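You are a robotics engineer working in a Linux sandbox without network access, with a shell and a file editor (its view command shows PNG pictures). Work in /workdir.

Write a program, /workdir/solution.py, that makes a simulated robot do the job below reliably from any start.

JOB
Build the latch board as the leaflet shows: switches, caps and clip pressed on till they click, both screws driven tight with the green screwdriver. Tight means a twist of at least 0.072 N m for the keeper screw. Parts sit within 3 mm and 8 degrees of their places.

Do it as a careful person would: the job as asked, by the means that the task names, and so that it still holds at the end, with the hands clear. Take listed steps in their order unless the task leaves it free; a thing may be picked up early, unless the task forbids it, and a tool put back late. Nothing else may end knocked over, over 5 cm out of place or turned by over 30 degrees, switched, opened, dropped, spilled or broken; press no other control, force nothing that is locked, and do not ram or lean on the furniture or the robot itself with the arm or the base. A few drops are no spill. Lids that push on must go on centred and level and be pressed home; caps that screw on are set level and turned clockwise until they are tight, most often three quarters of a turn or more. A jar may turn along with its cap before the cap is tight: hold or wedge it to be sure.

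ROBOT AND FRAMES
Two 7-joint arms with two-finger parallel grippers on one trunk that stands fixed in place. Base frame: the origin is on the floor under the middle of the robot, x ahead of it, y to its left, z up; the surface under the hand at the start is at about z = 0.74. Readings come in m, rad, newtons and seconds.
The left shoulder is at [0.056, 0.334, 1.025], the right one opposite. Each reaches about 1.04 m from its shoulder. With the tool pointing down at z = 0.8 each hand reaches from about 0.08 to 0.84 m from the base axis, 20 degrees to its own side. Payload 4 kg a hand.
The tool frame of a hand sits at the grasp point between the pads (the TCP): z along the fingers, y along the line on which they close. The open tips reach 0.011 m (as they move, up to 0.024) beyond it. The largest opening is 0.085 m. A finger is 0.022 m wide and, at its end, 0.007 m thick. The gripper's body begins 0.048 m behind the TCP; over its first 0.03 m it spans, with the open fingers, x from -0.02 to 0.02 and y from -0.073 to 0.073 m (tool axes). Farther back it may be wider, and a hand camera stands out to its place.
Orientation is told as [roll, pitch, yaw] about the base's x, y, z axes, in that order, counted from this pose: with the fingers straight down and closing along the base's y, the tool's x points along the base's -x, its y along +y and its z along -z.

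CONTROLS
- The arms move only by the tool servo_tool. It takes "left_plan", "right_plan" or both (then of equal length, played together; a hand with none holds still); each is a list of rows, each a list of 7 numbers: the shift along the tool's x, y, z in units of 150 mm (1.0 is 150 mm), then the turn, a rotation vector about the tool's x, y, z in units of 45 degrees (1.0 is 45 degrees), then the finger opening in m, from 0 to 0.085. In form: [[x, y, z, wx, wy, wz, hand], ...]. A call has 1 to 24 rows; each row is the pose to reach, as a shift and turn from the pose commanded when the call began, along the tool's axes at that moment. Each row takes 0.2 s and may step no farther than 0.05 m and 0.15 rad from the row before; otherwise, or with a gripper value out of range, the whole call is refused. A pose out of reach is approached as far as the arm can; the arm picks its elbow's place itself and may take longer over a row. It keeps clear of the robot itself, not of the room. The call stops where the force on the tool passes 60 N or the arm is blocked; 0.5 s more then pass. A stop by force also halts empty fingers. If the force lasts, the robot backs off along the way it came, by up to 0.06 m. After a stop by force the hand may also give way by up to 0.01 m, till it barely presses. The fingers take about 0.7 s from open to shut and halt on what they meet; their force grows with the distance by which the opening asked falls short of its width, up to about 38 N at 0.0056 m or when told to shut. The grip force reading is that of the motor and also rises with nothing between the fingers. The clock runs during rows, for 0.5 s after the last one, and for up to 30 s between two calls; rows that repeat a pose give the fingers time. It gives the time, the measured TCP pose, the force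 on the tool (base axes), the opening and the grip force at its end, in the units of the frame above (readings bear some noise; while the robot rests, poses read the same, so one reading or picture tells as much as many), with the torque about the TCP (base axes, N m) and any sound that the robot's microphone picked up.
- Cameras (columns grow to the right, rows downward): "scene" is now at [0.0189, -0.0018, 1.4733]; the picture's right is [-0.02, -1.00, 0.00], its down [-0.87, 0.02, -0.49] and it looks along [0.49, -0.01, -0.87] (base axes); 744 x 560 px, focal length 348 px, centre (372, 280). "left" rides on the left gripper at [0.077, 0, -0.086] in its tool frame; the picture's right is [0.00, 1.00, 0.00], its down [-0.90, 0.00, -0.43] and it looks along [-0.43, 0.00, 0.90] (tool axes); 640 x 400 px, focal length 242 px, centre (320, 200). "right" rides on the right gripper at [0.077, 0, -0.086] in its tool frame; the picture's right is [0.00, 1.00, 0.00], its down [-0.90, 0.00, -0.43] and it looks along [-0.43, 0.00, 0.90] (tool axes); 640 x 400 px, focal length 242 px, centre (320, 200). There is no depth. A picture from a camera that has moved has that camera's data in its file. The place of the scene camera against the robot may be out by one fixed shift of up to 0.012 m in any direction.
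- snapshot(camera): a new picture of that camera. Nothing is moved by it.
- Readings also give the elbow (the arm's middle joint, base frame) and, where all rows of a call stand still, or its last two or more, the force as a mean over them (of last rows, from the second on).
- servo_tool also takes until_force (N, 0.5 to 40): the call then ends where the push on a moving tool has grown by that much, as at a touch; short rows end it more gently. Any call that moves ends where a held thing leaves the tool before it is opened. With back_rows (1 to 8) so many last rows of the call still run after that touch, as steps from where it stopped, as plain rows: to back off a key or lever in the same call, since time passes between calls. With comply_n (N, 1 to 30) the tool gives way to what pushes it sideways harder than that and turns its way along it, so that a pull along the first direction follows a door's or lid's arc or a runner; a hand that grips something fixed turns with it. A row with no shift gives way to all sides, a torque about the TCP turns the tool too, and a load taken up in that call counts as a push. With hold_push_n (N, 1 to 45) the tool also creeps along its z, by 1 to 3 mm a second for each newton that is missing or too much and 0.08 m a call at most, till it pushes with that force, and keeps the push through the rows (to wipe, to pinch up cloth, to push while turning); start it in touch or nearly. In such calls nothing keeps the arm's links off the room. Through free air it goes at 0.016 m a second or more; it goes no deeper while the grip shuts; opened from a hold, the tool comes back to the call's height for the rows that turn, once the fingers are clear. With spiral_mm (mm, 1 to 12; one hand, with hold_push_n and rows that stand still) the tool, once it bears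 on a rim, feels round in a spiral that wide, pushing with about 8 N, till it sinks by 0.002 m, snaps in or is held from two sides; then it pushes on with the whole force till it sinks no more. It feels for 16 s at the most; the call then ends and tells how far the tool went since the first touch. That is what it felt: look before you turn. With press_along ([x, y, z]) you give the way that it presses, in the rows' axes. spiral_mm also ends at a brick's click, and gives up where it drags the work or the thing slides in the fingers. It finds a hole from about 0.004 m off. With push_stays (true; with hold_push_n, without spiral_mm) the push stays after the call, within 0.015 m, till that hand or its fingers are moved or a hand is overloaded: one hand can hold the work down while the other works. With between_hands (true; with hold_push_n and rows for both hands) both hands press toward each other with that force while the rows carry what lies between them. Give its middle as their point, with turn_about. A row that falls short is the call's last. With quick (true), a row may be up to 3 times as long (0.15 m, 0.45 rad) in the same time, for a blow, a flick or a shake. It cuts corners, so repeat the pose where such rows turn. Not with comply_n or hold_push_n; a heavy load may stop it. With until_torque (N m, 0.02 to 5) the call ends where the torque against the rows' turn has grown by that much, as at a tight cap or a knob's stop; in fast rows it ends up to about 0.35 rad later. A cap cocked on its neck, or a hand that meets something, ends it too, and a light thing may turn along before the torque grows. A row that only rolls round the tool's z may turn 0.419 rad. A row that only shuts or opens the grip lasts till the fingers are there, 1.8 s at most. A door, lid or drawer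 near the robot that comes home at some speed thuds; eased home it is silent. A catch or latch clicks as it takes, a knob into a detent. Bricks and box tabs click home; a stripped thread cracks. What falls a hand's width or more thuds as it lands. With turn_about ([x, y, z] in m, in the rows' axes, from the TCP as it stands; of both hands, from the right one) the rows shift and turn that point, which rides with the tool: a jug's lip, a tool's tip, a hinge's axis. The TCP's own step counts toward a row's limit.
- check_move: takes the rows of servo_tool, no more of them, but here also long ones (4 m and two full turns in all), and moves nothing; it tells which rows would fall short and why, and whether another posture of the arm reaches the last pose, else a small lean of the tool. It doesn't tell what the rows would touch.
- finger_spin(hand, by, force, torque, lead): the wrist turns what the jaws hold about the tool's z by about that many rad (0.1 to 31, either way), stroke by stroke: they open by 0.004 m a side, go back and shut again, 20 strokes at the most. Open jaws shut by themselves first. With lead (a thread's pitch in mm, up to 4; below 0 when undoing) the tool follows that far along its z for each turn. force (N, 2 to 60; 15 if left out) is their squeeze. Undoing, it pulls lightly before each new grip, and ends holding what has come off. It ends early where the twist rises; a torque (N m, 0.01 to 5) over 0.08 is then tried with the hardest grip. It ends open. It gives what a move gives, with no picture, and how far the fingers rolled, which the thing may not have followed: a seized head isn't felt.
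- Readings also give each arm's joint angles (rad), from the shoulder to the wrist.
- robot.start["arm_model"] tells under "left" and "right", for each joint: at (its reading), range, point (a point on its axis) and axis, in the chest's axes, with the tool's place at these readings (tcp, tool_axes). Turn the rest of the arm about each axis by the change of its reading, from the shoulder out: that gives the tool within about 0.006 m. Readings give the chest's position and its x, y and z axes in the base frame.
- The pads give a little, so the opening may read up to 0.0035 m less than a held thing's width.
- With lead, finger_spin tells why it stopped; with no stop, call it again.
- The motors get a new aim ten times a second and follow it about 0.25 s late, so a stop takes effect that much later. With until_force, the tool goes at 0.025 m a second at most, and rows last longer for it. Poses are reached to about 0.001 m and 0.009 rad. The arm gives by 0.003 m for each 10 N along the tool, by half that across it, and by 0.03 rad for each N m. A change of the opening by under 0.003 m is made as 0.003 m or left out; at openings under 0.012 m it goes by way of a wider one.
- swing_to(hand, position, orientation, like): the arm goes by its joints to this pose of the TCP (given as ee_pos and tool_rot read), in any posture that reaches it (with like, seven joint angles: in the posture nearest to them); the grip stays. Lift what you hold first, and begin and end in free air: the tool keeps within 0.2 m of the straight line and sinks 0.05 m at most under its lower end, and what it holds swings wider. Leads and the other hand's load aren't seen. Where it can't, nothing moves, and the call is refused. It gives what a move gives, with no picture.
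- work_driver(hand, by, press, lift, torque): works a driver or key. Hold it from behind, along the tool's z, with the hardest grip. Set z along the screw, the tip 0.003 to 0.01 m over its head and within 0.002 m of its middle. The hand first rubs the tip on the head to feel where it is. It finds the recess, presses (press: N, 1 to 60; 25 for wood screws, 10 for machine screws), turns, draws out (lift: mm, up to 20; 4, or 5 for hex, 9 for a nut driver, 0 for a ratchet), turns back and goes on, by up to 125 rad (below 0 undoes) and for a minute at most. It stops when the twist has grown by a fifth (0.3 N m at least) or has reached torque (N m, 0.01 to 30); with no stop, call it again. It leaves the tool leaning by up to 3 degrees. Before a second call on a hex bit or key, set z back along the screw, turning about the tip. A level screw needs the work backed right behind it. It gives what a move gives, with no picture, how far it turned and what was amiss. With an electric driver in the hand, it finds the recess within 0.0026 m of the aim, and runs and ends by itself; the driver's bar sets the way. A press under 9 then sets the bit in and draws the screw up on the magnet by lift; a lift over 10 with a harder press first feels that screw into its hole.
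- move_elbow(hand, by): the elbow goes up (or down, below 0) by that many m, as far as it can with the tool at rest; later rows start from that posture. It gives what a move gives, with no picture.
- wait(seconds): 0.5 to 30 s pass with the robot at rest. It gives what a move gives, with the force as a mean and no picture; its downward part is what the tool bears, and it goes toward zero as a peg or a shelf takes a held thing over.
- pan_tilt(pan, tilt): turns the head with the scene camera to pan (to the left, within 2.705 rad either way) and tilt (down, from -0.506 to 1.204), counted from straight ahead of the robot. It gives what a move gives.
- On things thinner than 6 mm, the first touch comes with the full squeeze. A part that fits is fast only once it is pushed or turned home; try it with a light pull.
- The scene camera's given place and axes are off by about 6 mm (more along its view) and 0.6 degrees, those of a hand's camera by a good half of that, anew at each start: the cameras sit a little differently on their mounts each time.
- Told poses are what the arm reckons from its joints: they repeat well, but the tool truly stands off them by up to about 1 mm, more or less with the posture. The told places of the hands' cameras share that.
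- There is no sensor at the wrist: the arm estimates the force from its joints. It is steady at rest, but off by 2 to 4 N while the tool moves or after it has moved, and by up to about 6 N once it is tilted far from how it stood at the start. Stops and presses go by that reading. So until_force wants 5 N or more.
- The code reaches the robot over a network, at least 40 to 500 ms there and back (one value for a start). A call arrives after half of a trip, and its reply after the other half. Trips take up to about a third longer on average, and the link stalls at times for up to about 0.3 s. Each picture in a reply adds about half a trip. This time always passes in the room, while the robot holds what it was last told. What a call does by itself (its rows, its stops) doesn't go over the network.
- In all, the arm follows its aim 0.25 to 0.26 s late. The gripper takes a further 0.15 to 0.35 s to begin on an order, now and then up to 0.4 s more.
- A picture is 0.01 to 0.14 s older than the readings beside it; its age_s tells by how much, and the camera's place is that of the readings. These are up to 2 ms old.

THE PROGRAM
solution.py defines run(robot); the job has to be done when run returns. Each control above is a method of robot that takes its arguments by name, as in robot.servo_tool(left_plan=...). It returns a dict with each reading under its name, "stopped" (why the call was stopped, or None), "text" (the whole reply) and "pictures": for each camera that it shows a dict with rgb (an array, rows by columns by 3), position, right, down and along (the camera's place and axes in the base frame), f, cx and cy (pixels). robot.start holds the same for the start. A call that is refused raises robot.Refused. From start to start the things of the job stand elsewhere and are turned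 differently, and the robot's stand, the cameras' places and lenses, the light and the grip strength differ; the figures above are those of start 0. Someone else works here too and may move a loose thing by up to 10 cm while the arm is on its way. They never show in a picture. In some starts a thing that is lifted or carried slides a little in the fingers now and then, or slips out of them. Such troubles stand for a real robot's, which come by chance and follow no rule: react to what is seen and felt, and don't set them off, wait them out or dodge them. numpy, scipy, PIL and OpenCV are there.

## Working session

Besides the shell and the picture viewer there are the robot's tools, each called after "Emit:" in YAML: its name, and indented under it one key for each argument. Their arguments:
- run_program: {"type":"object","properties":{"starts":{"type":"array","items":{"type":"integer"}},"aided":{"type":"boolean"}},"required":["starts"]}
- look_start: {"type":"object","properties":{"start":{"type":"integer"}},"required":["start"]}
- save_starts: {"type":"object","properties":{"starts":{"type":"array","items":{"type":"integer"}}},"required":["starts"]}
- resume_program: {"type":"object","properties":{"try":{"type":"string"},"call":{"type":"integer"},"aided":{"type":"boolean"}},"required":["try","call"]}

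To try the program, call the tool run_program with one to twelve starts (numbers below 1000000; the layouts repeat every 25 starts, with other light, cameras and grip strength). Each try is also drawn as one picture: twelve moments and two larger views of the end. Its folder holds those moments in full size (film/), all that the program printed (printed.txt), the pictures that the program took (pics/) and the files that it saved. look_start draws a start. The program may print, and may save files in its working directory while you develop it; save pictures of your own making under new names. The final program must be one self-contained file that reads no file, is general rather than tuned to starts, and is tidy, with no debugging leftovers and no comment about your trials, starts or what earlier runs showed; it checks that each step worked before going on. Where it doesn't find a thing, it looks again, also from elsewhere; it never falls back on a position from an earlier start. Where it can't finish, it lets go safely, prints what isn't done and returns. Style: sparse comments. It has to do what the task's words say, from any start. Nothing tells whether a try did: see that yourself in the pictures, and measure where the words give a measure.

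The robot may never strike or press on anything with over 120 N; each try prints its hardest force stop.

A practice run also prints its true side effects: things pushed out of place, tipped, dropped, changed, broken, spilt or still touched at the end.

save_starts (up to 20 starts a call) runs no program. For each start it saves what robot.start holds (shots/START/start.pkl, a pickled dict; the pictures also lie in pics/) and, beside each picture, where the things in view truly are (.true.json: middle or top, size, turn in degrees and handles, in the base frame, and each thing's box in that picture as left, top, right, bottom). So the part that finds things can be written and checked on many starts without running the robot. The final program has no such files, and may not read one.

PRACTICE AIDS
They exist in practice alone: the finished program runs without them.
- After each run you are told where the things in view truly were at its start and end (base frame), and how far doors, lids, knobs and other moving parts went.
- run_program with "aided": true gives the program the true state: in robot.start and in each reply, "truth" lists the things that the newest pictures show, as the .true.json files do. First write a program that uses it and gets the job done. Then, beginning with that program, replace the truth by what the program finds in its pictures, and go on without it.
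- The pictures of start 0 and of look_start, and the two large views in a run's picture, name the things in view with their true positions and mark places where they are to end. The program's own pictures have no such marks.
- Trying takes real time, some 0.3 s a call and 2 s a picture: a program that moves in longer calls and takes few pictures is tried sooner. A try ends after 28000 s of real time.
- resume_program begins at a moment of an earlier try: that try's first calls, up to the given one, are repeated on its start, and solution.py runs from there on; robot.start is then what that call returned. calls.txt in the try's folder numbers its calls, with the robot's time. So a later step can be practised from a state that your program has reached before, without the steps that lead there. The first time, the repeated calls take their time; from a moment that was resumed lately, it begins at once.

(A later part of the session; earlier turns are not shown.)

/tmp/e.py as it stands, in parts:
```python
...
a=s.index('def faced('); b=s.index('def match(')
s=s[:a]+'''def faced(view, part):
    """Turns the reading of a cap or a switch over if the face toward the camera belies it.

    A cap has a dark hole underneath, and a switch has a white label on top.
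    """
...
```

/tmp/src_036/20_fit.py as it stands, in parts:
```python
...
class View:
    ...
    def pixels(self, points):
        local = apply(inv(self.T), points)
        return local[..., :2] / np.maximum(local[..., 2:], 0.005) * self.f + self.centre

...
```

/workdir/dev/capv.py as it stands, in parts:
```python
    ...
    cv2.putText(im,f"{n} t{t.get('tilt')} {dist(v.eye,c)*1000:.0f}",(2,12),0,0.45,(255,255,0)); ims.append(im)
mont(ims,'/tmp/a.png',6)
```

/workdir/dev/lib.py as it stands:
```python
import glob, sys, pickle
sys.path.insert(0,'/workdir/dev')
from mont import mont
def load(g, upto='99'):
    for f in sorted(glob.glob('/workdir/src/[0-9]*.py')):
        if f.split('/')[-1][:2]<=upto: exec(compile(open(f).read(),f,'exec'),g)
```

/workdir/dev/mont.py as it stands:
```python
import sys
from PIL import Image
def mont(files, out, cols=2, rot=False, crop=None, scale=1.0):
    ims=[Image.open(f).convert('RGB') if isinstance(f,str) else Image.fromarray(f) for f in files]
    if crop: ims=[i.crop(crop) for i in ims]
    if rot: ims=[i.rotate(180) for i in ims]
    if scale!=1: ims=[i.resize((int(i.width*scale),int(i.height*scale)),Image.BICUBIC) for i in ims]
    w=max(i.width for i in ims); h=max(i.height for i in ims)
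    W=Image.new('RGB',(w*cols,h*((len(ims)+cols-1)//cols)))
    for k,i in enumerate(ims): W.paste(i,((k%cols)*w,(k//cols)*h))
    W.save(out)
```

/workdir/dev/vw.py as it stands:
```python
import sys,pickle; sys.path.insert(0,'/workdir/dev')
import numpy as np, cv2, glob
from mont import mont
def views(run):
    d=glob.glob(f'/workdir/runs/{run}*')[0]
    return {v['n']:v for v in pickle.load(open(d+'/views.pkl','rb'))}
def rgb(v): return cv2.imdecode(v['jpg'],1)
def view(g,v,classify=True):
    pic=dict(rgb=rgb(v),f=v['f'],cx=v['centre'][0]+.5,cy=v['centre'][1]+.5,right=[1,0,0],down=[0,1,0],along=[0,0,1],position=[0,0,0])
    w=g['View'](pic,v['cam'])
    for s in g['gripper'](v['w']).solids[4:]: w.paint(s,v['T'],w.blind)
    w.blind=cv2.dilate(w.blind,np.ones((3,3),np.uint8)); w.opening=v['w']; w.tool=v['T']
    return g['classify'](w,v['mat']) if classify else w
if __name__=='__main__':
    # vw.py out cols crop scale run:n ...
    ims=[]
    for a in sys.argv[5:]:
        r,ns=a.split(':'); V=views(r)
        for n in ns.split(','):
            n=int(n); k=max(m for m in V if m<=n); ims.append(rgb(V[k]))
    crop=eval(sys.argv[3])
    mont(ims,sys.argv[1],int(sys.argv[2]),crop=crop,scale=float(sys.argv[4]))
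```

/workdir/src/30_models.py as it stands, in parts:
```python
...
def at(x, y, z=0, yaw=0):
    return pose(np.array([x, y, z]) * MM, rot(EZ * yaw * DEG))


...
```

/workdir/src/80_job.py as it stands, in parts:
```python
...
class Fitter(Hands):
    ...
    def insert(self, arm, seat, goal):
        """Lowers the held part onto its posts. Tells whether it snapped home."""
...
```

```bash
cd /workdir; export OMP_NUM_THREADS=1; cat dev/fin.py | head -20; python dev/fin.py 036 | head; awk '/install  <clip/{p=1} /install  <keeper bar/{p=0} p' runs/036_start13/log.txt | grep -vE "inspect" | sed 's/  */ /g' | cut -c1-190 | grep -E "measure_board|touch|bed|insert|verify|until_force': 6.*(78|77)[0-9]\.[0-9]\] F" | awk '$1<380||$1>600' | head -50;  cat > /tmp/h7.py <<'E'
import sys; sys.path.insert(0,'dev')
from lib import *; load(globals())
from vw import *
ims=[]
run=sys.argv[1]; V=views(run)
for n in map(int,sys.argv[2].split(',')):
    v=V[max(k for k in V if k<=n)]; w=view(globals(),v,False); Pv=v['board']@at(*eval(sys.argv[3]))
    R=int(sys.argv[4]) if len(sys.argv)>4 else 66
    S=400/(2*R);c=w.pixels(Pv[:3,3]); im=cv2.getRectSubPix(rgb(v),(2*R,2*R),tuple(map(float,c)))
    im=cv2.resize(im,None,fx=S,fy=S,interpolation=cv2.INTER_CUBIC); cv2.putText(im,str(v['n']),(2,14),0,0.5,(255,0,0),1); ims.append(im)
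mont(ims,'/tmp/a.png',4)
E
python /tmp/h7.py 036_start13 316,324,357,365,374,376,391,393 "(80,-15,5)"
```

```text
import sys,glob,pickle,re,numpy as np
for d in sorted(glob.glob(f'/workdir/runs/{sys.argv[1]}*')):
    print('==',d.split('/')[-1])
    L=open(d+'/log.txt').read().split('\n')
    print(' snaps',sum('heard: snap' in l for l in L),'| reports',[' '.join(l.split()[3:]) for l in L if ' report ' in l and 'True' in l], '| n strokes',sum(' report ' in l for l in L))
    for l in L:
        if re.search(r'!! (install|drive|return_driver|recover)|heard: (?!snap)|shove |dislodge |fish |regroup|survey',l) and not l.startswith('   1 '): print('  ',' '.join(l.split())[:60]+' '+' '.join(re.findall(r'heard: [^|]*',l))[:80] if 'heard' in l else '   '+' '.join(l.split())[:150])
    V=pickle.load(open(d+'/views.pkl','rb')); last={}
    for v in V:
        for t in v['truth'] or []:
            if 'centre' in t and ('screw' in t['name'] and 'rest' not in t['name']): last[t['name'],round(t['centre'][1]/0.03) if 'driver' not in t['name'] else 0]=(v['n'],t['centre'],t.get('turn'))
    print(' ',[(k[0][:7],x[0],[round(c*1000) for c in x[1]]) for k,x in last.items() if 'driver' in k[0] or 0.76<x[1][2]<0.77 and x[0]>V[-1]['n']-200])
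== 036_start12
 snaps 3 | reports [] | n strokes 0
      44 60 !! survey Trouble the board was not found
      44 60 survey
      83 151 survey
      144 283 !! install Trouble the red switch slid in the fingers
      160 311 !! install Trouble the red switch slid in the fingers
      243 471 !! install Trouble the cam lever slid in the fingers
      274 532 !! install Trouble the cam lever would not go onto its seat
      289 560 !! install Trouble the cam lever slid in the fingers
 307 706 insert R <clip 72,0> [ 645.2 -152.8 751.4][ 0.1 -0. -90.2]
 309 711 = measure_board (pic309) found 0.698 d[ 0.1 -0.2 -0.2] r[-0. -0. 0.]
 311 714 . r 5 {'until_force': 6} [ 644.5 -153.1 777.6] F [ 0.4 -0.3 -0.6] Mz-0.03 w14.0 stopped in row 4 (right hand): FORCE
 313 718 = insert False
 316 722 = measure_board (pic316) found 0.717 d[-0.3 0.5 -0.1] r[ 0. -0. -0.]
 316 722 = verify pic316 [ 0.1 -1. -0.3] r[-0.2 0.1 -0.7]
 319 729 = touch 0.00142
 324 738 = measure_board (pic324) found 0.725 d[-0. 0.3 -0.1] r[ 0. -0. 0.]
 324 738 = verify pic324 [-0.1 -0.9 -0.3] r[-0.1 0.2 -0.2]
 330 751 insert R <spring 84,-30> [ 615. -164.2 759.4][ 0.1 -0. -90.1]
 332 755 = measure_board (pic332) found 0.675 d[ 0.3 -0. 0.7] r[ 0. -0. -0.]
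 334 759 = insert False
 336 762 bed <spring 84,-30>
 339 767 . r 6 {'until_force': 6} [ 617.9 -164. 788.3] F [-0.3 0.2 -0.4] Mz-0.15 w0.0 stopped in row 6 (right hand): FORCE
 339 767 = touch 0.00268
 344 778 . r 6 {'until_force': 6} [ 616.3 -163.4 788.5] F [ 0.1 -0.2 -0.5] Mz0.04 w0.0 stopped in row 6 (right hand): FORCE
 344 778 = touch 0.00288
 349 789 . r 6 {'until_force': 6} [ 616.6 -163. 788.3] F [ 1. -0.1 0.1] Mz-0.03 w0.0 stopped in row 6 (right hand): FORCE
 349 789 = touch 0.00268
 354 800 . r 6 {'until_force': 6} [ 615.8 -163.6 788.6] F [ 0.2 -0.2 -0.7] Mz-0.18 w0.0 stopped in row 5 (right hand): FORCE
 354 800 = touch 0.00298
 355 801 = bed False
 367 826 . r 5 {'until_force': 6} [ 614.8 -167.5 776.6] F [ 1.6 0.2 -1.4] Mz0.11 w22.0 
 369 830 insert R <spring 84,-30> [ 615.3 -164.2 760. ][ 0.1 -0. -90.2]
 371 832 = measure_board (pic371) found 0.644 d[-0.7 -0.4 0. ] r[-0. -0. -0.]
 372 833 !! insert Dropped the spring slipped out
 625 1488 = measure_board (pic618 pic621 pic623 pic625) found 0.542 d[ 1. 0. -0.3] r[-0. -0. 0.1]
 634 1510 = measure_board (pic627 pic629 pic632 pic634) found 0.626 d[-0.2 -0.3 0.4] r[-0. -0. -0.]
 637 1526 . r 13 {'until_force': 6} [ 628.2 -149.9 784.5] F [ 0.5 0.9 -2.6] Mz0.08 w33.2 
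 642 1542 . r 6 {'until_force': 6} [471.4 0.1 775.4] F [-0.4 0.5 1.6] Mz0.08 w21.6 stopped in row 6 (right hand): FORCE
 656 1576 insert R <spring 84,-30> [ 614.1 -163.9 759.1][ 0.2 -0. -90.2]
 658 1581 = measure_board (pic658) found 0.674 d[ 0.1 -0.3 0.2] r[ 0. -0. 0.1]
 660 1585 . r 4 {'until_force': 6} [ 614.4 -164.1 779.8] F [ 2.4 -0.4 -1.8] Mz-0.10 w9.6 
 660 1585 = insert False
 662 1588 bed <spring 84,-30>
 665 1594 . r 6 {'until_force': 6} [ 615. -164.7 784.6] F [0.2 0. 2.5] Mz-0.06 w0.0 
 665 1594 = touch -0.000392
 666 1596 = bed True
 667 1596 = measure_board (pic667) found 0.699 d[-0.2 0.1 0.2] r[-0. -0. -0.2]
 667 1596 = verify pic667 [0. 0. 0.] r[0. 0. 0.]
```

View /tmp/a.png

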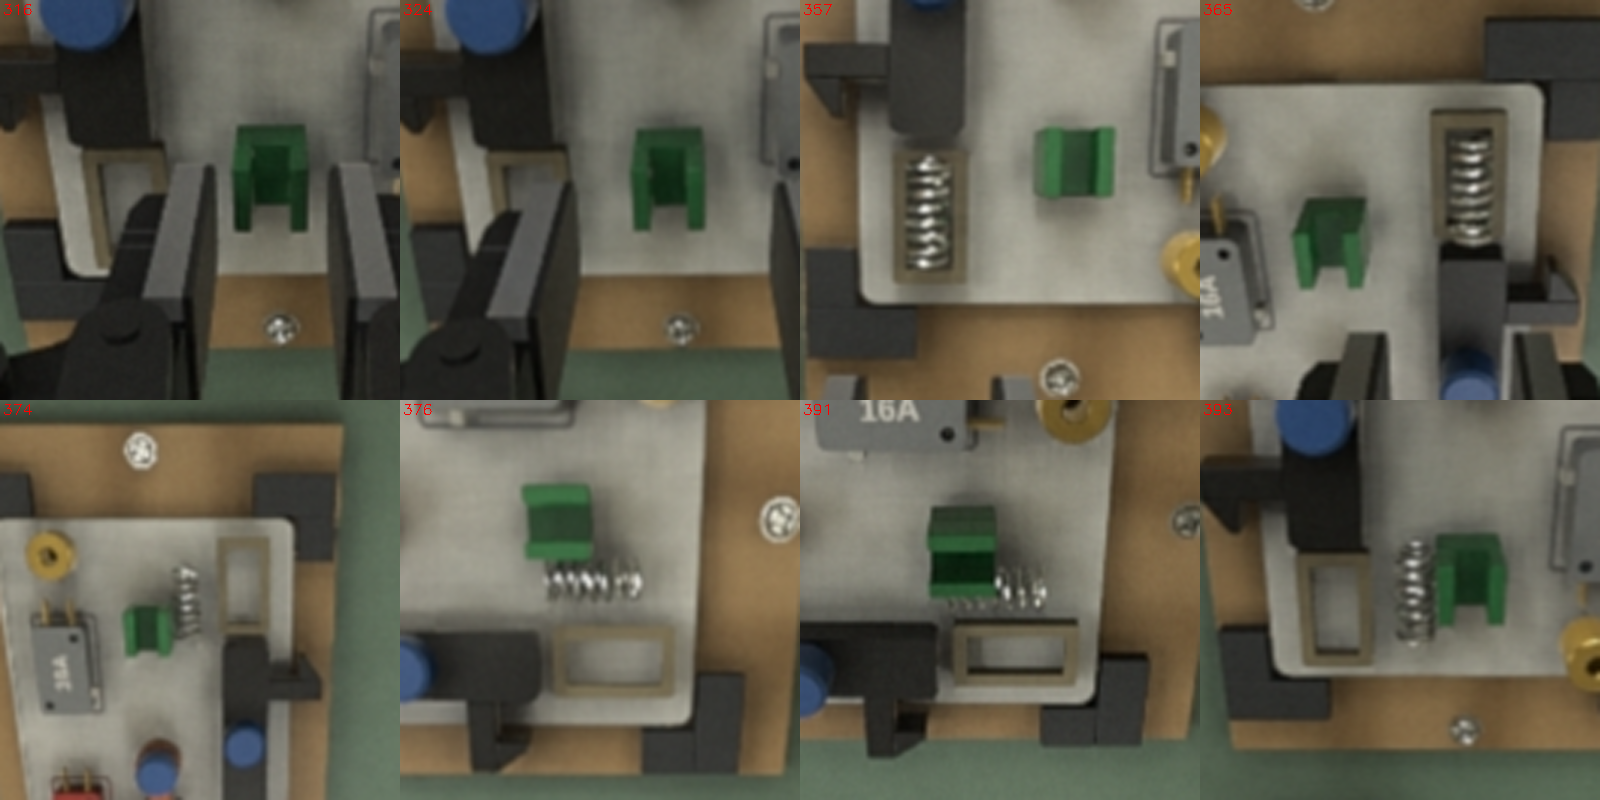

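```bash
cd /workdir; ls; wc -l src/*.py; ls runs 2>/dev/null | tail -20
```

```text
dev
log.txt
pics
runs
shots
solution.py
src
start0
    61 src/00_head.py
   144 src/10_shapes.py
   125 src/20_fit.py
   128 src/30_models.py
   224 src/40_arm.py
    64 src/50_kinds.py
   271 src/55_seeing.py
   162 src/60_bench.py
   104 src/62_strays.py
   216 src/65_plan.py
   374 src/70_hands.py
   240 src/80_job.py
   314 src/90_driver.py
  2427 total
031_start0
032_start75
032_start77
032_start80
033_start76
034_start50
034_start53
034_start59
034_start60
034_start61
035_start78
035_start81
036_start12
036_start13
036_start14
036_start15
036_start16
036_start17
037_start15
038_start14
```

```bash
cd /workdir; cat src/80_job.py
```

```text
# ---------------------------------------------------------------- seating the parts

class Seat:
    """A part's place on the board. entry: how far above it (mm) the part first meets its posts;
    leeway: how far above it the part may come to a stop and still be on them."""

    def __init__(self, kind, local, entry, leeway, clicks=False):
        self.kind, self.local, self.entry, self.leeway, self.clicks = kind, local, entry * MM, leeway * MM, clicks
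        self.regrasps, self.arm, self.hand, self.snapped, self.sunk = 0, None, None, False, 4 * MM

    def places(self, board):
        T = shifted(board @ self.local, EZ * 3.5 * MM * (self.kind is RETURN_SPRING))
        return turned(T, T[:3, 3], 0 if self.kind is KEEPER_SCREW else self.kind.rests[0][1])


def leaflet():
    switches = (BLACK_SWITCH, -58), (RED_SWITCH, 0), (GREY_SWITCH, 58)
    return ([Seat(kind, at(x, 30), 6.6, 3.5, True) for kind, x in switches]
            + [Seat(CAM_LEVER, at(x, y), 15, 2.5) for x, y in POSTS[:2]] + [Seat(LATCH_SLIDE, at(0, -30), 15, 2.5)]
            + [Seat(PUSH_CAP, at(x, y, 9), 6, 3.5, True) for x, y in POSTS]
            + [Seat(WIRE_CLIP, at(72, 0), 5, 3, True), Seat(RETURN_SPRING, at(84, -30, 4.9), 4, 3)]
            + [Seat(KEEPER_BAR, BAR_SEAT, 0, 3)] + [Seat(KEEPER_SCREW, at(x, 30, 24), 11, 1.5) for x in (-94, 94)])


PROBES = [(0, 0), (1.3, 0), (-1.3, 0), (0.7, 1.2), (0.7, -1.2), (2.6, 0), (-0.7, 1.2), (-0.7, -1.2), (-2.6, 0)]


class Fitter(Hands):
    """Puts the parts on the board."""

    def __init__(self, robot):
        super().__init__(robot)
        self.seats = leaflet()

    def hover(self, arm, seat, local):
        """Brings the held part over its seat and measures both. Gives the view and the hand's pose at the seat."""
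        self.travel(arm, shifted(self.bench.board @ local @ inv(arm.load.T), EZ * (seat.entry + 6 * MM)))
        view = arm.look()
        if seat.kind is not RETURN_SPRING and not self.measure_hold(arm, view) and seat.regrasps < 3:
            seat.regrasps += 1
            raise Trouble(f"the {seat.kind.name} slid in the fingers")
        self.measure_board([view], (self.bench.board @ local)[:3, 3], [(seat.kind.shape, arm.T @ arm.load.T)])
        return view, self.bench.board @ local @ inv(arm.load.T)

    def find_bar(self, view, others=()):
        """Where the loose bar lies on the board, beginning from the line that its colour draws."""
        P = self.bench.board @ BAR_SEAT
        pixels = np.argwhere(tinted(view, "yellow") & (view.blind == 0))[:, ::-1]
        x, y, _ = apply(inv(P), view.ground(pixels, P[2, 3] + 0.007)).T
        near = (np.abs(x) < 0.08) & (np.abs(y) < 0.04)
        if near.sum() > 200 and np.ptp(x[near]) > 0.06:
            slope, offset = np.polyfit(x[near], y[near], 1)
            P = P @ pose(EY * offset, rot(EZ * slope))
        T, found = fit(BAR, P, [view], slack([0.1, 2, 0.5], [1, 0.3, 1.5]), P[:3, :3], others)
        return lengthwise(view, KEEPER_BAR, T, others), found

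    def drag_bar(self, arm, start, goal):
        """Pinches the bar with the hand at one pose, and draws it to another."""
        self.travel(arm, shifted(start, EZ * 0.025), 0.024)
        arm.feel_down(start)
        arm.play([arm.T] * 4, 0.0)
        up = shifted(arm.T, EZ * 2 * MM)
        arm.through(up, shifted(goal, EZ * (up - goal)[2, 3]), goal, step=2 * MM, rest=1, until_force=10)

    def align_bar(self, seat):
        """Swings the bar back over its posts if it has shifted."""
        views, holes = [], np.outer([-1, 1], EX * 0.094)
        for _ in range(4):
            P = self.bench.board @ BAR_SEAT
            views.append(self.inspect(P[:3, 3], 0.19, views[-1:]))
            self.measure_board(views[-1:], P[:3, 3])
            P, (T, found) = self.bench.board @ BAR_SEAT, self.find_bar(views[-1])
            if found > 0.35 and np.linalg.norm((apply(T, holes) - apply(P, holes))[:, :2], axis=1).max() < 3 * MM:
                return
            if found > 0.35:
                self.drag_bar(seat.arm, T @ inv(BAR_SEAT) @ seat.hand, self.bench.board @ seat.hand)
                self.let_go(seat.arm)
        raise Trouble("the keeper bar would not line up with its posts")

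    def riding(self, views, others=()):
        """The board's pose if each view shows it tilted on the rim of its fixture, else None."""
        board, others, fits = self.bench.board, list(others) + self.on_board(), []
        for view in views:
            starts = [board @ at(*step) for step in ((0, 0, 0), (4, 0, 2), (-4, 0, 2), (0, 4, 2), (0, -4, 2))]
            fits.append(max((fit(BOARD, T, [view], slack(2, [2, 1, 1]), board[:3, :3], others, (8, 6, 4, 3, 2, 1.5))
                             for T in starts), key=lambda f: f[1]))
        tilted = all(np.abs(T[2, :2]) @ np.ptp(BOARD.corners, axis=0)[:2] > 3.3 * MM for T, _ in fits)
        T, found = max(fits, key=lambda f: f[1])
        return T if tilted and found > 0.35 else None

    def settle_board(self):
        """Draws the board back into its fixture, by the bar, if it has ridden up."""
        seat, middle = self.seats[-3], self.bench.fixture[:3, 3]
        for _ in range(5):
            views = [self.inspect(middle, 0.2)]
            views.append(self.inspect(middle, 0.2, views))
            T = self.riding(views)
            if T is None:
                return self.measure_board(views, middle)
            self.bench.board = fit(FIXTURE, self.bench.fixture, views, slack([2, 2, 0.1], [0.01, 0.01, 0.5]),
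                                   others=[(BOARD, T)])[0] @ BED
            self.drag_bar(seat.arm, T @ seat.hand, self.bench.board @ seat.hand)
            if (seat.arm.T - self.bench.board @ seat.hand)[2, 3] > 1.5 * MM:
                seat.arm.push(8, 3, spiral_mm=3)
            self.let_go(seat.arm)
        raise Trouble("the board would not go back into its fixture")

    def thread_bar(self, arm, seat, view, T):
        """Feels a screw into the loose bar's hole and draws the bar over the post. Gives the corrected seat pose."""
        board = self.bench.board
        mouth = apply(board, seat.local[:3, 3] - EZ * 5 * MM)
        screw = [(SCREW, arm.T @ arm.load.T)]
        bar, _ = fit(BAR, board @ BAR_SEAT, [view], slack([2, 2, 0.2], [0.05, 0.05, 1]), about=mouth, others=screw,
                     reaches=(10, 8, 6, 4, 3, 2, 1.5))
        bar = lengthwise(view, KEEPER_BAR, bar, screw)
        aside = (apply(bar @ inv(board @ BAR_SEAT), mouth) - mouth) * [1, 1, 0]
        ahead, across = unit(T[:3, 2] * [1, 1, 0]), T[:3, 1]
        for a, b in PROBES:
            P = shifted(T, (a * ahead + b * across) * MM)
            arm.through(shifted(arm.T, EZ * max(P[2, 3] + 0.014 - arm.T[2, 3], 0)), shifted(P, aside + EZ * 0.014), rest=1)
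            arm.feel_down(shifted(P, aside + EZ * 0.005), 5)
            if arm.T[2, 3] - P[2, 3] < 0.007:
                arm.through(shifted(P, EZ * 0.006), step=2 * MM, rest=1)
                return P
        raise Trouble("the screw did not find the bar's hole")

    def insert(self, arm, seat, goal):
        """Lowers the held part onto its posts. Tells whether it snapped home."""
        kind, local, snaps = seat.kind, inv(self.bench.board) @ goal, self.link.snaps
        for _ in range(3):
            view, T = self.hover(arm, seat, local)
            if kind is KEEPER_SCREW:
                T = self.thread_bar(arm, seat, view, T)
            else:
                arm.through(shifted(T, EZ * (seat.entry + 2 * MM)), rest=1)
            if arm.feel_down(shifted(T, -EZ * (0 if kind is RETURN_SPRING else 2 * MM))) and kind is RETURN_SPRING:
                arm.rise(MM)
            if kind is KEEPER_SCREW or arm.T[2, 3] - T[2, 3] > seat.leeway and self.link.snaps == snaps and seat.entry:
                arm.push(5 if kind is KEEPER_SCREW else 10, 3, spiral_mm=3)
            if self.link.snaps > snaps:
                return True
            if arm.T[2, 3] - T[2, 3] < max(seat.leeway, 0.35 * seat.entry * (kind is not KEEPER_SCREW)):
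                if seat.clicks and kind.shape is not SWITCH:
                    arm.push(28)
                    arm.rise(MM)
                return self.link.snaps > snaps
            arm.rise(seat.entry + 0.008)
        raise Trouble(f"the {kind.name} would not go onto its seat")

    def touch(self, arm, seat, R):
        """Sets the shut fingertips on a part; tells how far above its seated top they come to rest."""
        top = apply(self.bench.board @ seat.local, EZ * seat.kind.shape.corners[:, 2].max())
        tips = np.vstack([gripper(0).solids[k].rings[-1] for k in (5, 9)]) @ R.T
        T = pose(top - tips[tips[:, 2] < tips[:, 2].min() + 0.5 * MM].mean(0), R)
        if not arm.is_at(T, 0.06, 35):
            self.travel(arm, shifted(T, EZ * 0.025), 0.0)
        arm.through(shifted(T, EZ * 0.025), rest=2, grip=0.0)
        arm.through(shifted(T, EZ * 0.008), rest=2)
        arm.feel_down(shifted(T, -EZ * 3 * MM))
        return arm.T[2, 3] - T[2, 3]

    def press(self, seat):
        """Presses a part home till it snaps."""
        arm, snaps = seat.arm, self.link.snaps
        there = self.touch(arm, seat, (self.bench.board @ seat.hand)[:3, :3]) > -2 * MM
        for force in (30, 38, 45):
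            if there and self.link.snaps == snaps:
                arm.push(force)
        seat.snapped = self.link.snaps > snaps
        arm.through(shifted(arm.T, EZ * 0.04), rest=1, grip=0.035)

    def bed(self, seat):
        """Rubs the spring to and fro till it lies flat in its pocket; tells whether it does."""
        arm, R = seat.arm, (self.bench.board @ seat.hand)[:3, :3]
        R, along = rot(np.cross(R[:, 2], -EZ)) @ R, self.bench.board[:3, 0]
        for reach in (2, 3.5, 5, 0):
            high = self.touch(arm, seat, R)
            if high > 1.5 * MM and reach:
                rub = [shifted(arm.T, along * reach * MM * np.sin(a)) for a in np.linspace(0, 2 * np.pi, 17)]
                arm.play(rub, hold_push_n=7)
            arm.through(shifted(arm.T, EZ * 0.035), rest=1, grip=0.035)
            if high < 1.5 * MM:
                return True
        return False

    def verify(self, view, seat):
        """The pose in which the part shows at its seat; None if it does not show there."""
        kind, P, others = seat.kind, self.bench.board @ seat.local, self.on_board(seat.local)
        self.measure_board([view], P[:3, 3], [(kind.shape, P)])
        P = self.bench.board @ seat.local
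        if kind is KEEPER_BAR:
            T, found = self.find_bar(view, others)
            return T if found > 0.35 and looks_like(view, kind, T) else None
        T, found = fit_from([(0, 0, 3), (0, 0, 6)], kind.shape, P, [view], slack([1.5, 1.5, 0.5], [1, 1, 2]), P[:3, :3],
                            unit(P[:3, 3] - view.eye), others)
        if looks_like(view, kind, P if kind in SHINY else T) and found > 0.25:
            return P if kind in SHINY else T
        return None

    def sits(self, seat, T):
        P, middle = self.bench.board @ seat.local, seat.kind.middle
        return T is not None and dist(apply(T, middle), apply(P, middle)) < 2.5 * MM

    def check(self, seat):
        """Looks at a seat, from elsewhere too unless the part shows to sit there. Gives its pose or None."""
        views = [self.look(seat.arm)]
        poses = [self.verify(views[0], seat)]
        while len(views) < 3 and not self.sits(seat, poses[-1]):
            views.append(self.inspect((self.bench.board @ seat.local)[:3, 3], 0.15 + 0.4 * seat.kind.radius, views))
            poses.append(self.verify(views[-1], seat))
        return next((T for T in poses[::-1] if T is not None), None)

    def install(self, seat):
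        kind = seat.kind
        if seat.hand is None:
            if kind is KEEPER_SCREW:
                self.align_bar(self.seats[-3])
            transfer = self.take(kind, seat.places(self.bench.board))
            seat.snapped = self.insert(transfer.arm, seat, transfer.goal)
            seat.arm, seat.hand = transfer.arm, inv(self.bench.board) @ transfer.arm.T
            self.let_go(transfer.arm, 0.035)
        if seat.clicks and not seat.snapped:
            self.verify(self.look(seat.arm), seat)
            self.press(seat)
        propped = kind is RETURN_SPRING and not self.bed(seat)
        T = seat.places(self.bench.board)[0] if propped else self.check(seat)
        P = self.bench.board @ seat.local
        if not self.sits(seat, T) and not seat.snapped:
            hand, seat.hand = seat.hand, None
            self.tumbled.add(kind)
            if T is not None:
                self.bench.loose.append(Part(kind, 0, T, 1))
            if T is not None or self.retrieve(kind, P[:3, 3], [P]):
                raise Trouble(f"the {kind.name} was not on its seat")
            seat.hand = hand
            print(f"the {kind.name} went onto its seat, but does not show clearly there")
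        self.bench.failed = []
        self.bench.seated.append((kind.shape, seat.local))
```

```bash
cd /workdir; cat src/70_hands.py
```

```text
# ---------------------------------------------------------------- going about the bench

SAFE = 0.79
SURVEY_HEIGHT = 0.904
SLIDES = [(3, 0, 0), (-3, 0, 0), (0, 0, 3), (0, 0, -3), (3, 0, 3), (-3, 0, -3)]


class Hands:
    """Moves the two arms over the bench, one at a time, and finds, takes and lays down loose parts."""

    def __init__(self, robot):
        self.link, self.bench = Link(robot), Bench()
        scene = View(self.link.call("snapshot", camera="scene")["pictures"]["scene"])
        self.arms = [Arm(self.link, name, scene) for name in ("left", "right")]
        self.tumbled, self.surveys, self.fumbles, self.pending = set(), 0, 0, None

    def other(self, arm):
        return self.arms[arm is self.arms[0]]

    def way(self, arm, goal, opening):
        """The easiest way up, across and down to a pose."""
        relief = self.bench.relief() if self.bench.board is not None else None
        load = apply(arm.load.T, arm.load.kind.shape.points[::5]) if arm.load else np.zeros((0, 3))
        body = np.vstack([gripper(opening).corners, load])

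        def lifted(T):
            return shifted(T, EZ * max(0, SAFE - apply(T, body)[:, 2].min()))

        def cost(poses):
            strain = np.maximum(arm.strain(np.array(poses)) - max(0.8, *arm.strain(np.array([start, end]))), 0).max()
            room = min(relief.room(T, opening, load) for T in poses) if relief else 1
            return len(poses) + 200 * strain + 20000 * max(0.006 - room, 0)
        start, end = lifted(arm.T), lifted(goal)
        poses = [lifted(T) for T in arm.route(start, end, arm.twist)]
        if cost(poses) > len(poses) + 10:
            middle = np.clip((start[:3, 3] + end[:3, 3]) / 2, [0.42, -0.3, 0.84], [0.55, 0.3, 1])
            stops = [pose(middle + [0, y * arm.side, 0], facing(yaw * DEG)) for y in (0, 0.1) for yaw in range(0, 360, 45)]
            poses = min([poses] + [[lifted(T) for T in arm.route(start, stop, arm.twist) + arm.route(stop, end)] for stop in stops],
                        key=cost)
        stops = [arm.T, start] + poses + [end, goal, goal]
        return [T for A, B in zip(stops, stops[1:]) for T in line(A, B, 0.046, 0.146)]

    def travel(self, arm, goal, grip=None, alone=True, within=0.004):
        if alone:
            self.park(self.other(arm))
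        if not arm.load and grip is not None and abs(grip - arm.grip) > 0.003 and arm.T[2, 3] < SAFE:
            arm.rise(SAFE - arm.T[2, 3])
        for attempt in range(2):
            if attempt or arm.tangled:
                self.regroup(arm)
            reply = arm.play(self.way(arm, goal, arm.opening if grip is None else max(grip, arm.opening)), grip)
            if arm.is_at(goal, within):
                return
        raise Trouble(f"the {arm.name} hand did not arrive: {reply['stopped'] or 'out of reach'}")

    def regroup(self, arm):
        """Swings an arm into its usual posture."""
        x, y, z = arm.T[:3, 3]
        arm.through(pose([min(x, 0.7), y, max(z, 0.85)], arm.T[:3, :3]))
        for stop, end in itertools.product(([min(x, 0.55), y, 0.95], [0.55, 0.3 * arm.side, 1.05]), (0.48, 0.62)):
            arm.through(pose(stop, arm.T[:3, :3]))
            try:
                reply = self.link.call("swing_to", hand=arm.name, position=[end, 0.3 * arm.side, 1.02], orientation=[0, 0, 0],
                                       like=ELBOW_UP)
            except Trouble:
                continue
            return arm.check_load(reply)

    def park(self, arm):
        place = np.array([0.33, 0.45 * arm.side, 0.95])
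        if dist(arm.T[:3, 3], place) > 0.03:
            self.travel(arm, pose(place, facing(60 * DEG * arm.side)), alone=False, within=0.03)

    def look(self, arm):
        return classify(arm.look(), arm.mat)

    def survey(self):
        """Looks the whole table over, from other places each time."""
        views, shift, yaw = [], (0, 0.05, -0.04)[self.surveys % 3], (0, 90, -60)[self.surveys % 3] * DEG
        self.surveys += 1
        for arm in self.arms:
            own = []
            for x, y in ((0.41, 0.36), (0.56, 0.36), (0.70, 0.36), (0.70, 0.12), (0.56, 0.12), (0.41, 0.12)):
                R = rot(EY * -8 * DEG * (x > 0.6)) @ facing(yaw * arm.side)
                place = [min(x - 0.06 * (1 - np.cos(yaw)), 0.7), (y + shift - 0.05 * np.sin(yaw)) * arm.side, SURVEY_HEIGHT]
                self.travel(arm, pose(place, R), WIDE, within=0.04)
                if arm.mount is CAMERA:
                    arm.calibrate(0.75 - 0.08 * self.surveys)
                own.append(arm.look())
            arm.mat = np.median([mat_colour(view) for view in own], 0)
            views += [classify(view, arm.mat) for view in own]
        self.bench.chart(views, self.tumbled)

    def inspect(self, place, distance, avoid=(), slant=0.13):
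        """A view of a place from this far off, facing another way than the views to avoid."""
        relief, options = self.bench.relief(), []
        for arm, yaw, pitch in itertools.product(self.arms, range(0, 360, 30), (0, -15, 15, -30, 30, -45)):
            R = facing(yaw * DEG, pitch * DEG)
            T = pose(place - R @ [CAMERA[0, 3] - slant * distance, 0, CAMERA[2, 3] + distance], R)
            if arm.strain(T) < 0.9:
                alike = sum(max((T @ CAMERA)[:3, 0] @ view.T[:3, 0], 0) ** 2 for view in avoid)
                options.append(((pitch / 25) ** 2 + arm.strain(T) + np.linalg.norm(T - arm.T) * 0.4 + 4 * alike, arm, T))
        for _, arm, T in sorted(options, key=lambda o: o[0]):
            if relief.room(T, WIDE) > 0.012:
                self.travel(arm, T, WIDE, within=0.02)
                return self.look(arm)
        raise Trouble("a place could not be looked at")

    def on_board(self, but=None):
        return [(shape, self.bench.board @ local) for shape, local in self.bench.seated if local is not but]

    def measure_board(self, views, about, others=()):
        """Follows the board, which lies loose in its fixture. Gives the share of its edges that were found."""
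        board, fits = self.bench.board, []
        for x, y in ((0, 0), (2, 0), (-2, 0), (0, 2), (0, -2)):
            if not fits or fits[0][1] < 0.45:
                T, found = fit(BOARD, board @ at(x, y), views, slack([1.5, 1.5, 0.3], [0.02, 0.02, 0.5]),
                               others=list(others) + self.on_board(), about=about)
                fits.append((T, found - 0.05 * bool(fits)))
        T, found = max(fits, key=lambda f: f[1])
        if found > 0.3:
            self.bench.board = T
        return found

    def note(self, view, kind, near=None, within=1.0):
        kinds = SHINY if kind in SHINY else (kind,)
        self.bench.take_in([p for k in kinds for p in self.bench.spot(view, k, near, within, k in self.tumbled)])

    def known(self, kind):
        return [part for part in self.bench.loose if part.kind is kind]

    def search(self, kind, place, distances):
        """Looks round a place till one more part of this kind is known; tells whether it came to that."""
        count, views = len(self.known(kind)), []
        for distance in distances:
            with contextlib.suppress(Trouble):
                views.append(self.inspect(place, distance, views))
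                self.note(views[-1], kind)
            if len(self.known(kind)) > count:
                return True
        return False

    def find(self, kind, near):
        """The loose parts of this kind, the surest and nearest to a place first. If none is known, it is searched for."""
        for afresh in (False, True):
            if afresh and not self.known(kind):
                self.survey()
            for place in self.bench.unexplained(kind)[:4]:
                if not self.known(kind):
                    self.search(kind, place, (0.16 + kind.radius,) * 2)
        if not self.known(kind):
            self.fish(kind, self.bench.board[:3, 3])
        if not self.known(kind):
            raise Trouble(f"no {kind.name} was found")
        return sorted(self.known(kind), key=lambda part: dist(part.place, near) + 10 * max(0.76 - part.score, 0))

    def lose(self, part):
        """Gives up where a part was thought to lie, and looks for it nearby."""
        self.bench.loose = [p for p in self.bench.loose if p is not part]
        self.search(part.kind, part.place, (0.26, 0.2, 0.26))

    def approach(self, part, transfer, trust):
        """Looks at the part from just before the grasp; gives it if it lies as the plan took it to.

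        trust: how much that reading is favoured over a fresh one.
        """
        arm, relief, poses = transfer.arm, self.bench.relief(), []
        for aside in (-0.025, -0.012, 0, 0.015):
            T = transfer.tool @ pose([aside, 0, -0.04])
            up = max(0.005 - relief.room(T, transfer.opening), 0)
            poses.append((max(arm.strain(shifted(T, EZ * up)), 0.9) + 10 * up + aside, shifted(T, EZ * up)))
        self.travel(arm, min(poses, key=lambda p: p[0])[1], transfer.opening, within=0.015)
        view, kind = self.look(arm), part.kind
        self.bench.loose.remove(part)
        others = len(self.known(kind))
        self.note(view, kind, part.place, 0.13)
        seen = [p for p in self.bench.loose if p.kind is kind and dist(p.place, part.place) < 0.025]
        tracked = faced(view, track(view, part)) if kind in self.tumbled else track(view, part)
        rivals = [p for p in self.bench.loose if p.kind in SHINY and self.bench.clash(p, tracked)] if kind in SHINY else []
        if tracked.score > max([CREDIBLE] + [p.score - trust for p in seen + rivals]):
            self.bench.take_in([tracked])
            seen = [tracked]
        if len(self.known(kind)) == others and not seen:
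            self.bench.failed.append(transfer.tool)
            self.lose(part)
        if not seen:
            return None
        seen = min(seen, key=lambda p: dist(p.place, part.place))
        seen.T, planned = lengthwise(view, kind, seen.T), transfer.tool
        transfer.start = min(turned(seen.T, seen.place, kind.rests[seen.rest][1]),
                             key=lambda T: np.linalg.norm(rotvec(inv(T) @ transfer.start)))
        if not kind.rests[seen.rest][1]:
            transfer.start = pose(transfer.start[:3, 3], (planned @ turn(EX, -transfer.roll) @ inv(transfer.G))[:3, :3])
        room = self.bench.relief(seen).room(transfer.tool, transfer.opening)
        same = dist(planned[:3, 3], transfer.tool[:3, 3]) < 0.008 and np.linalg.norm(rotvec(inv(planned) @ transfer.tool)) < 0.2
        return seen if same and seen.rest == part.rest and room > -1.5 * MM and arm.strain(transfer.tool) < 1.1 else None

    def pick(self, part, transfer):
        arm, grip, T = transfer.arm, transfer.grip, transfer.tool
        arm.through(shifted(T, EZ * max(arm.T[2, 3] - T[2, 3], 0.02)), shifted(T, EZ * 0.018), shifted(T, EZ * 0.005), rest=1)
        touched = arm.feel_down(shifted(T, -EZ * 5 * MM))
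        level = apply(arm.T, gripper(arm.opening).corners)[:, 2].min() - TABLE
        if level > apply(T, gripper(arm.opening).corners)[:, 2].min() - TABLE + 2.5 * MM:
            raise Trouble(f"the fingers met something beside the {part.kind.name}")
        level *= touched and abs(level) < 2 * MM
        arm.play([shifted(arm.T, EZ * (T[2, 3] + level - arm.T[2, 3]))] * 4, 0.0)
        if not -3.5 * MM < arm.opening - grip.width < 4 * MM:
            arm.set_grip(transfer.opening)
            raise Trouble(f"the fingers did not close on the {part.kind.name} as they should")
        self.bench.loose.remove(part)
        held = inv(arm.T) @ shifted(transfer.start, EZ * level)
        pinch, axis = apply(held, grip.point), held[:3, :3] @ grip.axis
        square = rot(np.cross(axis, EY * np.sign(axis[1])))
        arm.load = Part(part.kind, part.rest, pose(pinch * [1, 0, 1], square) @ pose(-pinch) @ held, part.score)
        arm.width = arm.opening
        arm.rise(0.05)

    def measure_hold(self, arm, view):
        """Finds the held part in the hand's own picture; tells whether it sits about as it was taken."""
        load, R = arm.load, arm.T[:3, :3]
        freedom = slack([2, 1, 1], [0.3, 1, 0.3]) if load.kind is SCREWDRIVER else slack([1, 1.5, 0.4], [0.3, 0.7, 1])
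        before, sight = load.place, unit(load.place - CAMERA[:3, 3])
        T, found = fit_from(SLIDES, load.kind.shape, arm.T @ load.T, [view], freedom, R, R @ sight)
        load.T = inv(arm.T) @ lengthwise(view, load.kind, T)
        return abs(np.cross(load.place - before, sight)[1]) < 1.5 * MM and found > 0.18 and arm.opening > arm.width - 1.2 * MM

    def let_go(self, arm, lift=0.04, by=RELEASE):
        arm.load = None
        arm.set_grip(arm.opening + by)
        if arm.opening > arm.grip + 0.6 * MM:  # the fingers have come down on something wider
            arm.set_grip(arm.opening + RELEASE)
        arm.rise(lift)

    def lay_down(self, arm, goal, rest, release=RELEASE):
        """Lays the held part on the table, as near to this pose as its hold allows."""
        load = arm.load
        T = above_table(goal @ inv(load.T), arm.opening)
        self.travel(arm, shifted(T, EZ * 0.008))
        if arm.feel_down(shifted(T, -EZ * 4 * MM)):
            arm.rise(0.5 * MM)
        self.let_go(arm, by=release)
        self.bench.loose.append(Part(load.kind, rest, goal, load.score))

    def fish(self, kind, place, also=()):
        """Lifts a part that lies anyhow near a place onto a free spot; tells whether it found one there."""
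        for within, distance in ((0.13, 0.22), (0.02 + kind.radius, 0.14 + 0.6 * kind.radius)):
            views = []
            for _ in range(4):
                views.append(self.inspect(place, distance, views, 0.5))
            self.measure_board(views, self.bench.board[:3, 3], [(kind.shape, T) for T in also])
            stray = Stray(self.bench, kind, views, also)
            hull = stray.hull(place, within)
            if hull is None:
                return False
            place = hull.mean(0)
        P = stray.pose(hull)
        pinch = plan_pinch(self.bench, self.arms, kind, P)
        if pinch is None:
            raise Trouble(f"the {kind.name} lies where no grasp reaches it")
        arm, T, opening = pinch
        self.bench.failed.append(T)
        self.travel(arm, shifted(T, EZ * 0.03), opening)
        if arm.feel_down(T):
            arm.rise(0.5 * MM)
        arm.play([arm.T] * 4, 0.0)
        if arm.opening < 2.5 * MM:
            arm.set_grip(opening)
            raise Trouble(f"the fingers missed the {kind.name}")
        self.bench.sweep(kind.shape, P)
        flat = kind.lying(0, *apply(P, kind.middle)[:2], np.arctan2(P[1, 0], P[0, 0]))
        flat = shifted(flat, EZ * (apply(P, kind.shape.corners)[:, 2].min() - TABLE - MM))
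        arm.load, arm.width = Part(kind, 0, inv(arm.T) @ flat, 0), arm.opening
        arm.through(shifted(arm.T, EZ * 0.02), shifted(arm.T, EZ * 0.05), step=0.005)
        self.set_aside(arm)
        return True

    def retrieve(self, kind, place, also=(), tries=4):
        """Gets a part that went astray near a place back onto the table; tells whether it was found."""
        self.tumbled.add(kind)
        self.pending = functools.partial(self.retrieve, kind, place, also, tries - 1) if tries > 1 else None
        found = self.search(kind, place, (0.26, 0.2)) or self.fish(kind, place, also)
        self.pending = None
        return found

    def dislodge(self, part):
        """Fishes up a part that does not lie as it seems to."""
        self.bench.forget(part)
        if not self.fish(part.kind, part.place):
            raise Trouble(f"the {part.kind.name} does not show where it seemed to lie")

    def shove(self, part, seats):
        """Frees a part that no planned grasp reaches."""
        stroke = plan_shove(self.bench, self.arms, part, seats)
        if stroke is None:
            return self.dislodge(part)
        arm, poses = stroke
        self.travel(arm, shifted(poses[0], EZ * 0.012), 0.0)
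        if not arm.feel_down(poses[0]):
            arm.play(poses[1:] + poses[-1:], until_force=12)
        arm.through(shifted(arm.T, EZ * 0.03 - 0.1 * (poses[-1] - poses[0])[:3, 3]))
        self.lose(part)

    def take(self, kind, seats, last=None):
        """Gets a part of this kind into a hand, held so that it can go to one of the seats. Gives the transfer."""
        rechecked, misses = False, 0
        for _ in range(14):
            parts = self.find(kind, seats[0][:3, 3])
            plans = ((part, plan(self.bench, self.arms, part, seats, last)) for part in parts)
            part, transfer = next((p for p in plans if p[1]), (parts[0], None))
            if misses > 4 or self.fumbles > 1:
                misses = self.fumbles = 0
                self.dislodge(part)
                continue
            if transfer is None:
                if rechecked:
                    self.shove(part, seats)
                else:
                    self.lose(part)
                rechecked = True
                continue
            try:
                part = self.approach(part, transfer, 0.06 * misses - 0.03)
                misses = misses + 1 if part is None else 0
                if part is None:
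                    continue
                self.pick(part, transfer)
            except Dropped:
                raise
            except Trouble:
                self.bench.failed.append(transfer.tool)
                self.fumbles += 1
                raise
            self.fumbles = 0
            if transfer.rest == SEAT:
                return transfer
            if kind not in SHINY:
                self.measure_hold(transfer.arm, transfer.arm.look())
            self.lay_down(transfer.arm, transfer.goal, transfer.rest)
        raise Trouble(f"the {kind.name} could not be taken")

    def set_aside(self, arm):
        """Lays the held part on a free spot, and looks how it has come to lie."""
        load, spot = arm.load, self.bench.free_spot(arm.load.kind)
        goals = [load.kind.lying(load.rest, *spot[:2], yaw * DEG) for yaw in range(0, 360, 15)]
        self.lay_down(arm, min(goals, key=lambda P: arm.strain(P @ inv(load.T))), load.rest, 0.02)
        self.tumbled.add(load.kind)
        self.lose(self.bench.loose[-1])

    def recover(self, trouble=None):
        """Gets the hands clear after a trouble, and looks for what fell."""
        if isinstance(trouble, Dropped):
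            self.pending = functools.partial(self.retrieve, trouble.kind, trouble.place)
        for arm in self.arms:
            if arm.T[2, 3] < SAFE:
                arm.rise(0.03)
            if arm.load and not arm.wields:
                self.set_aside(arm)
        if self.pending:
            self.pending()

    def insist(self, step, *arguments, tries=12):
        """Does a step, and again after each trouble."""
        trouble = None
        for _ in range(tries):
            try:
                if trouble:
                    self.recover(trouble)
                return step(*arguments)
            except Trouble as new:
                trouble = new
                print(f"trouble: {trouble}")
        raise trouble
```

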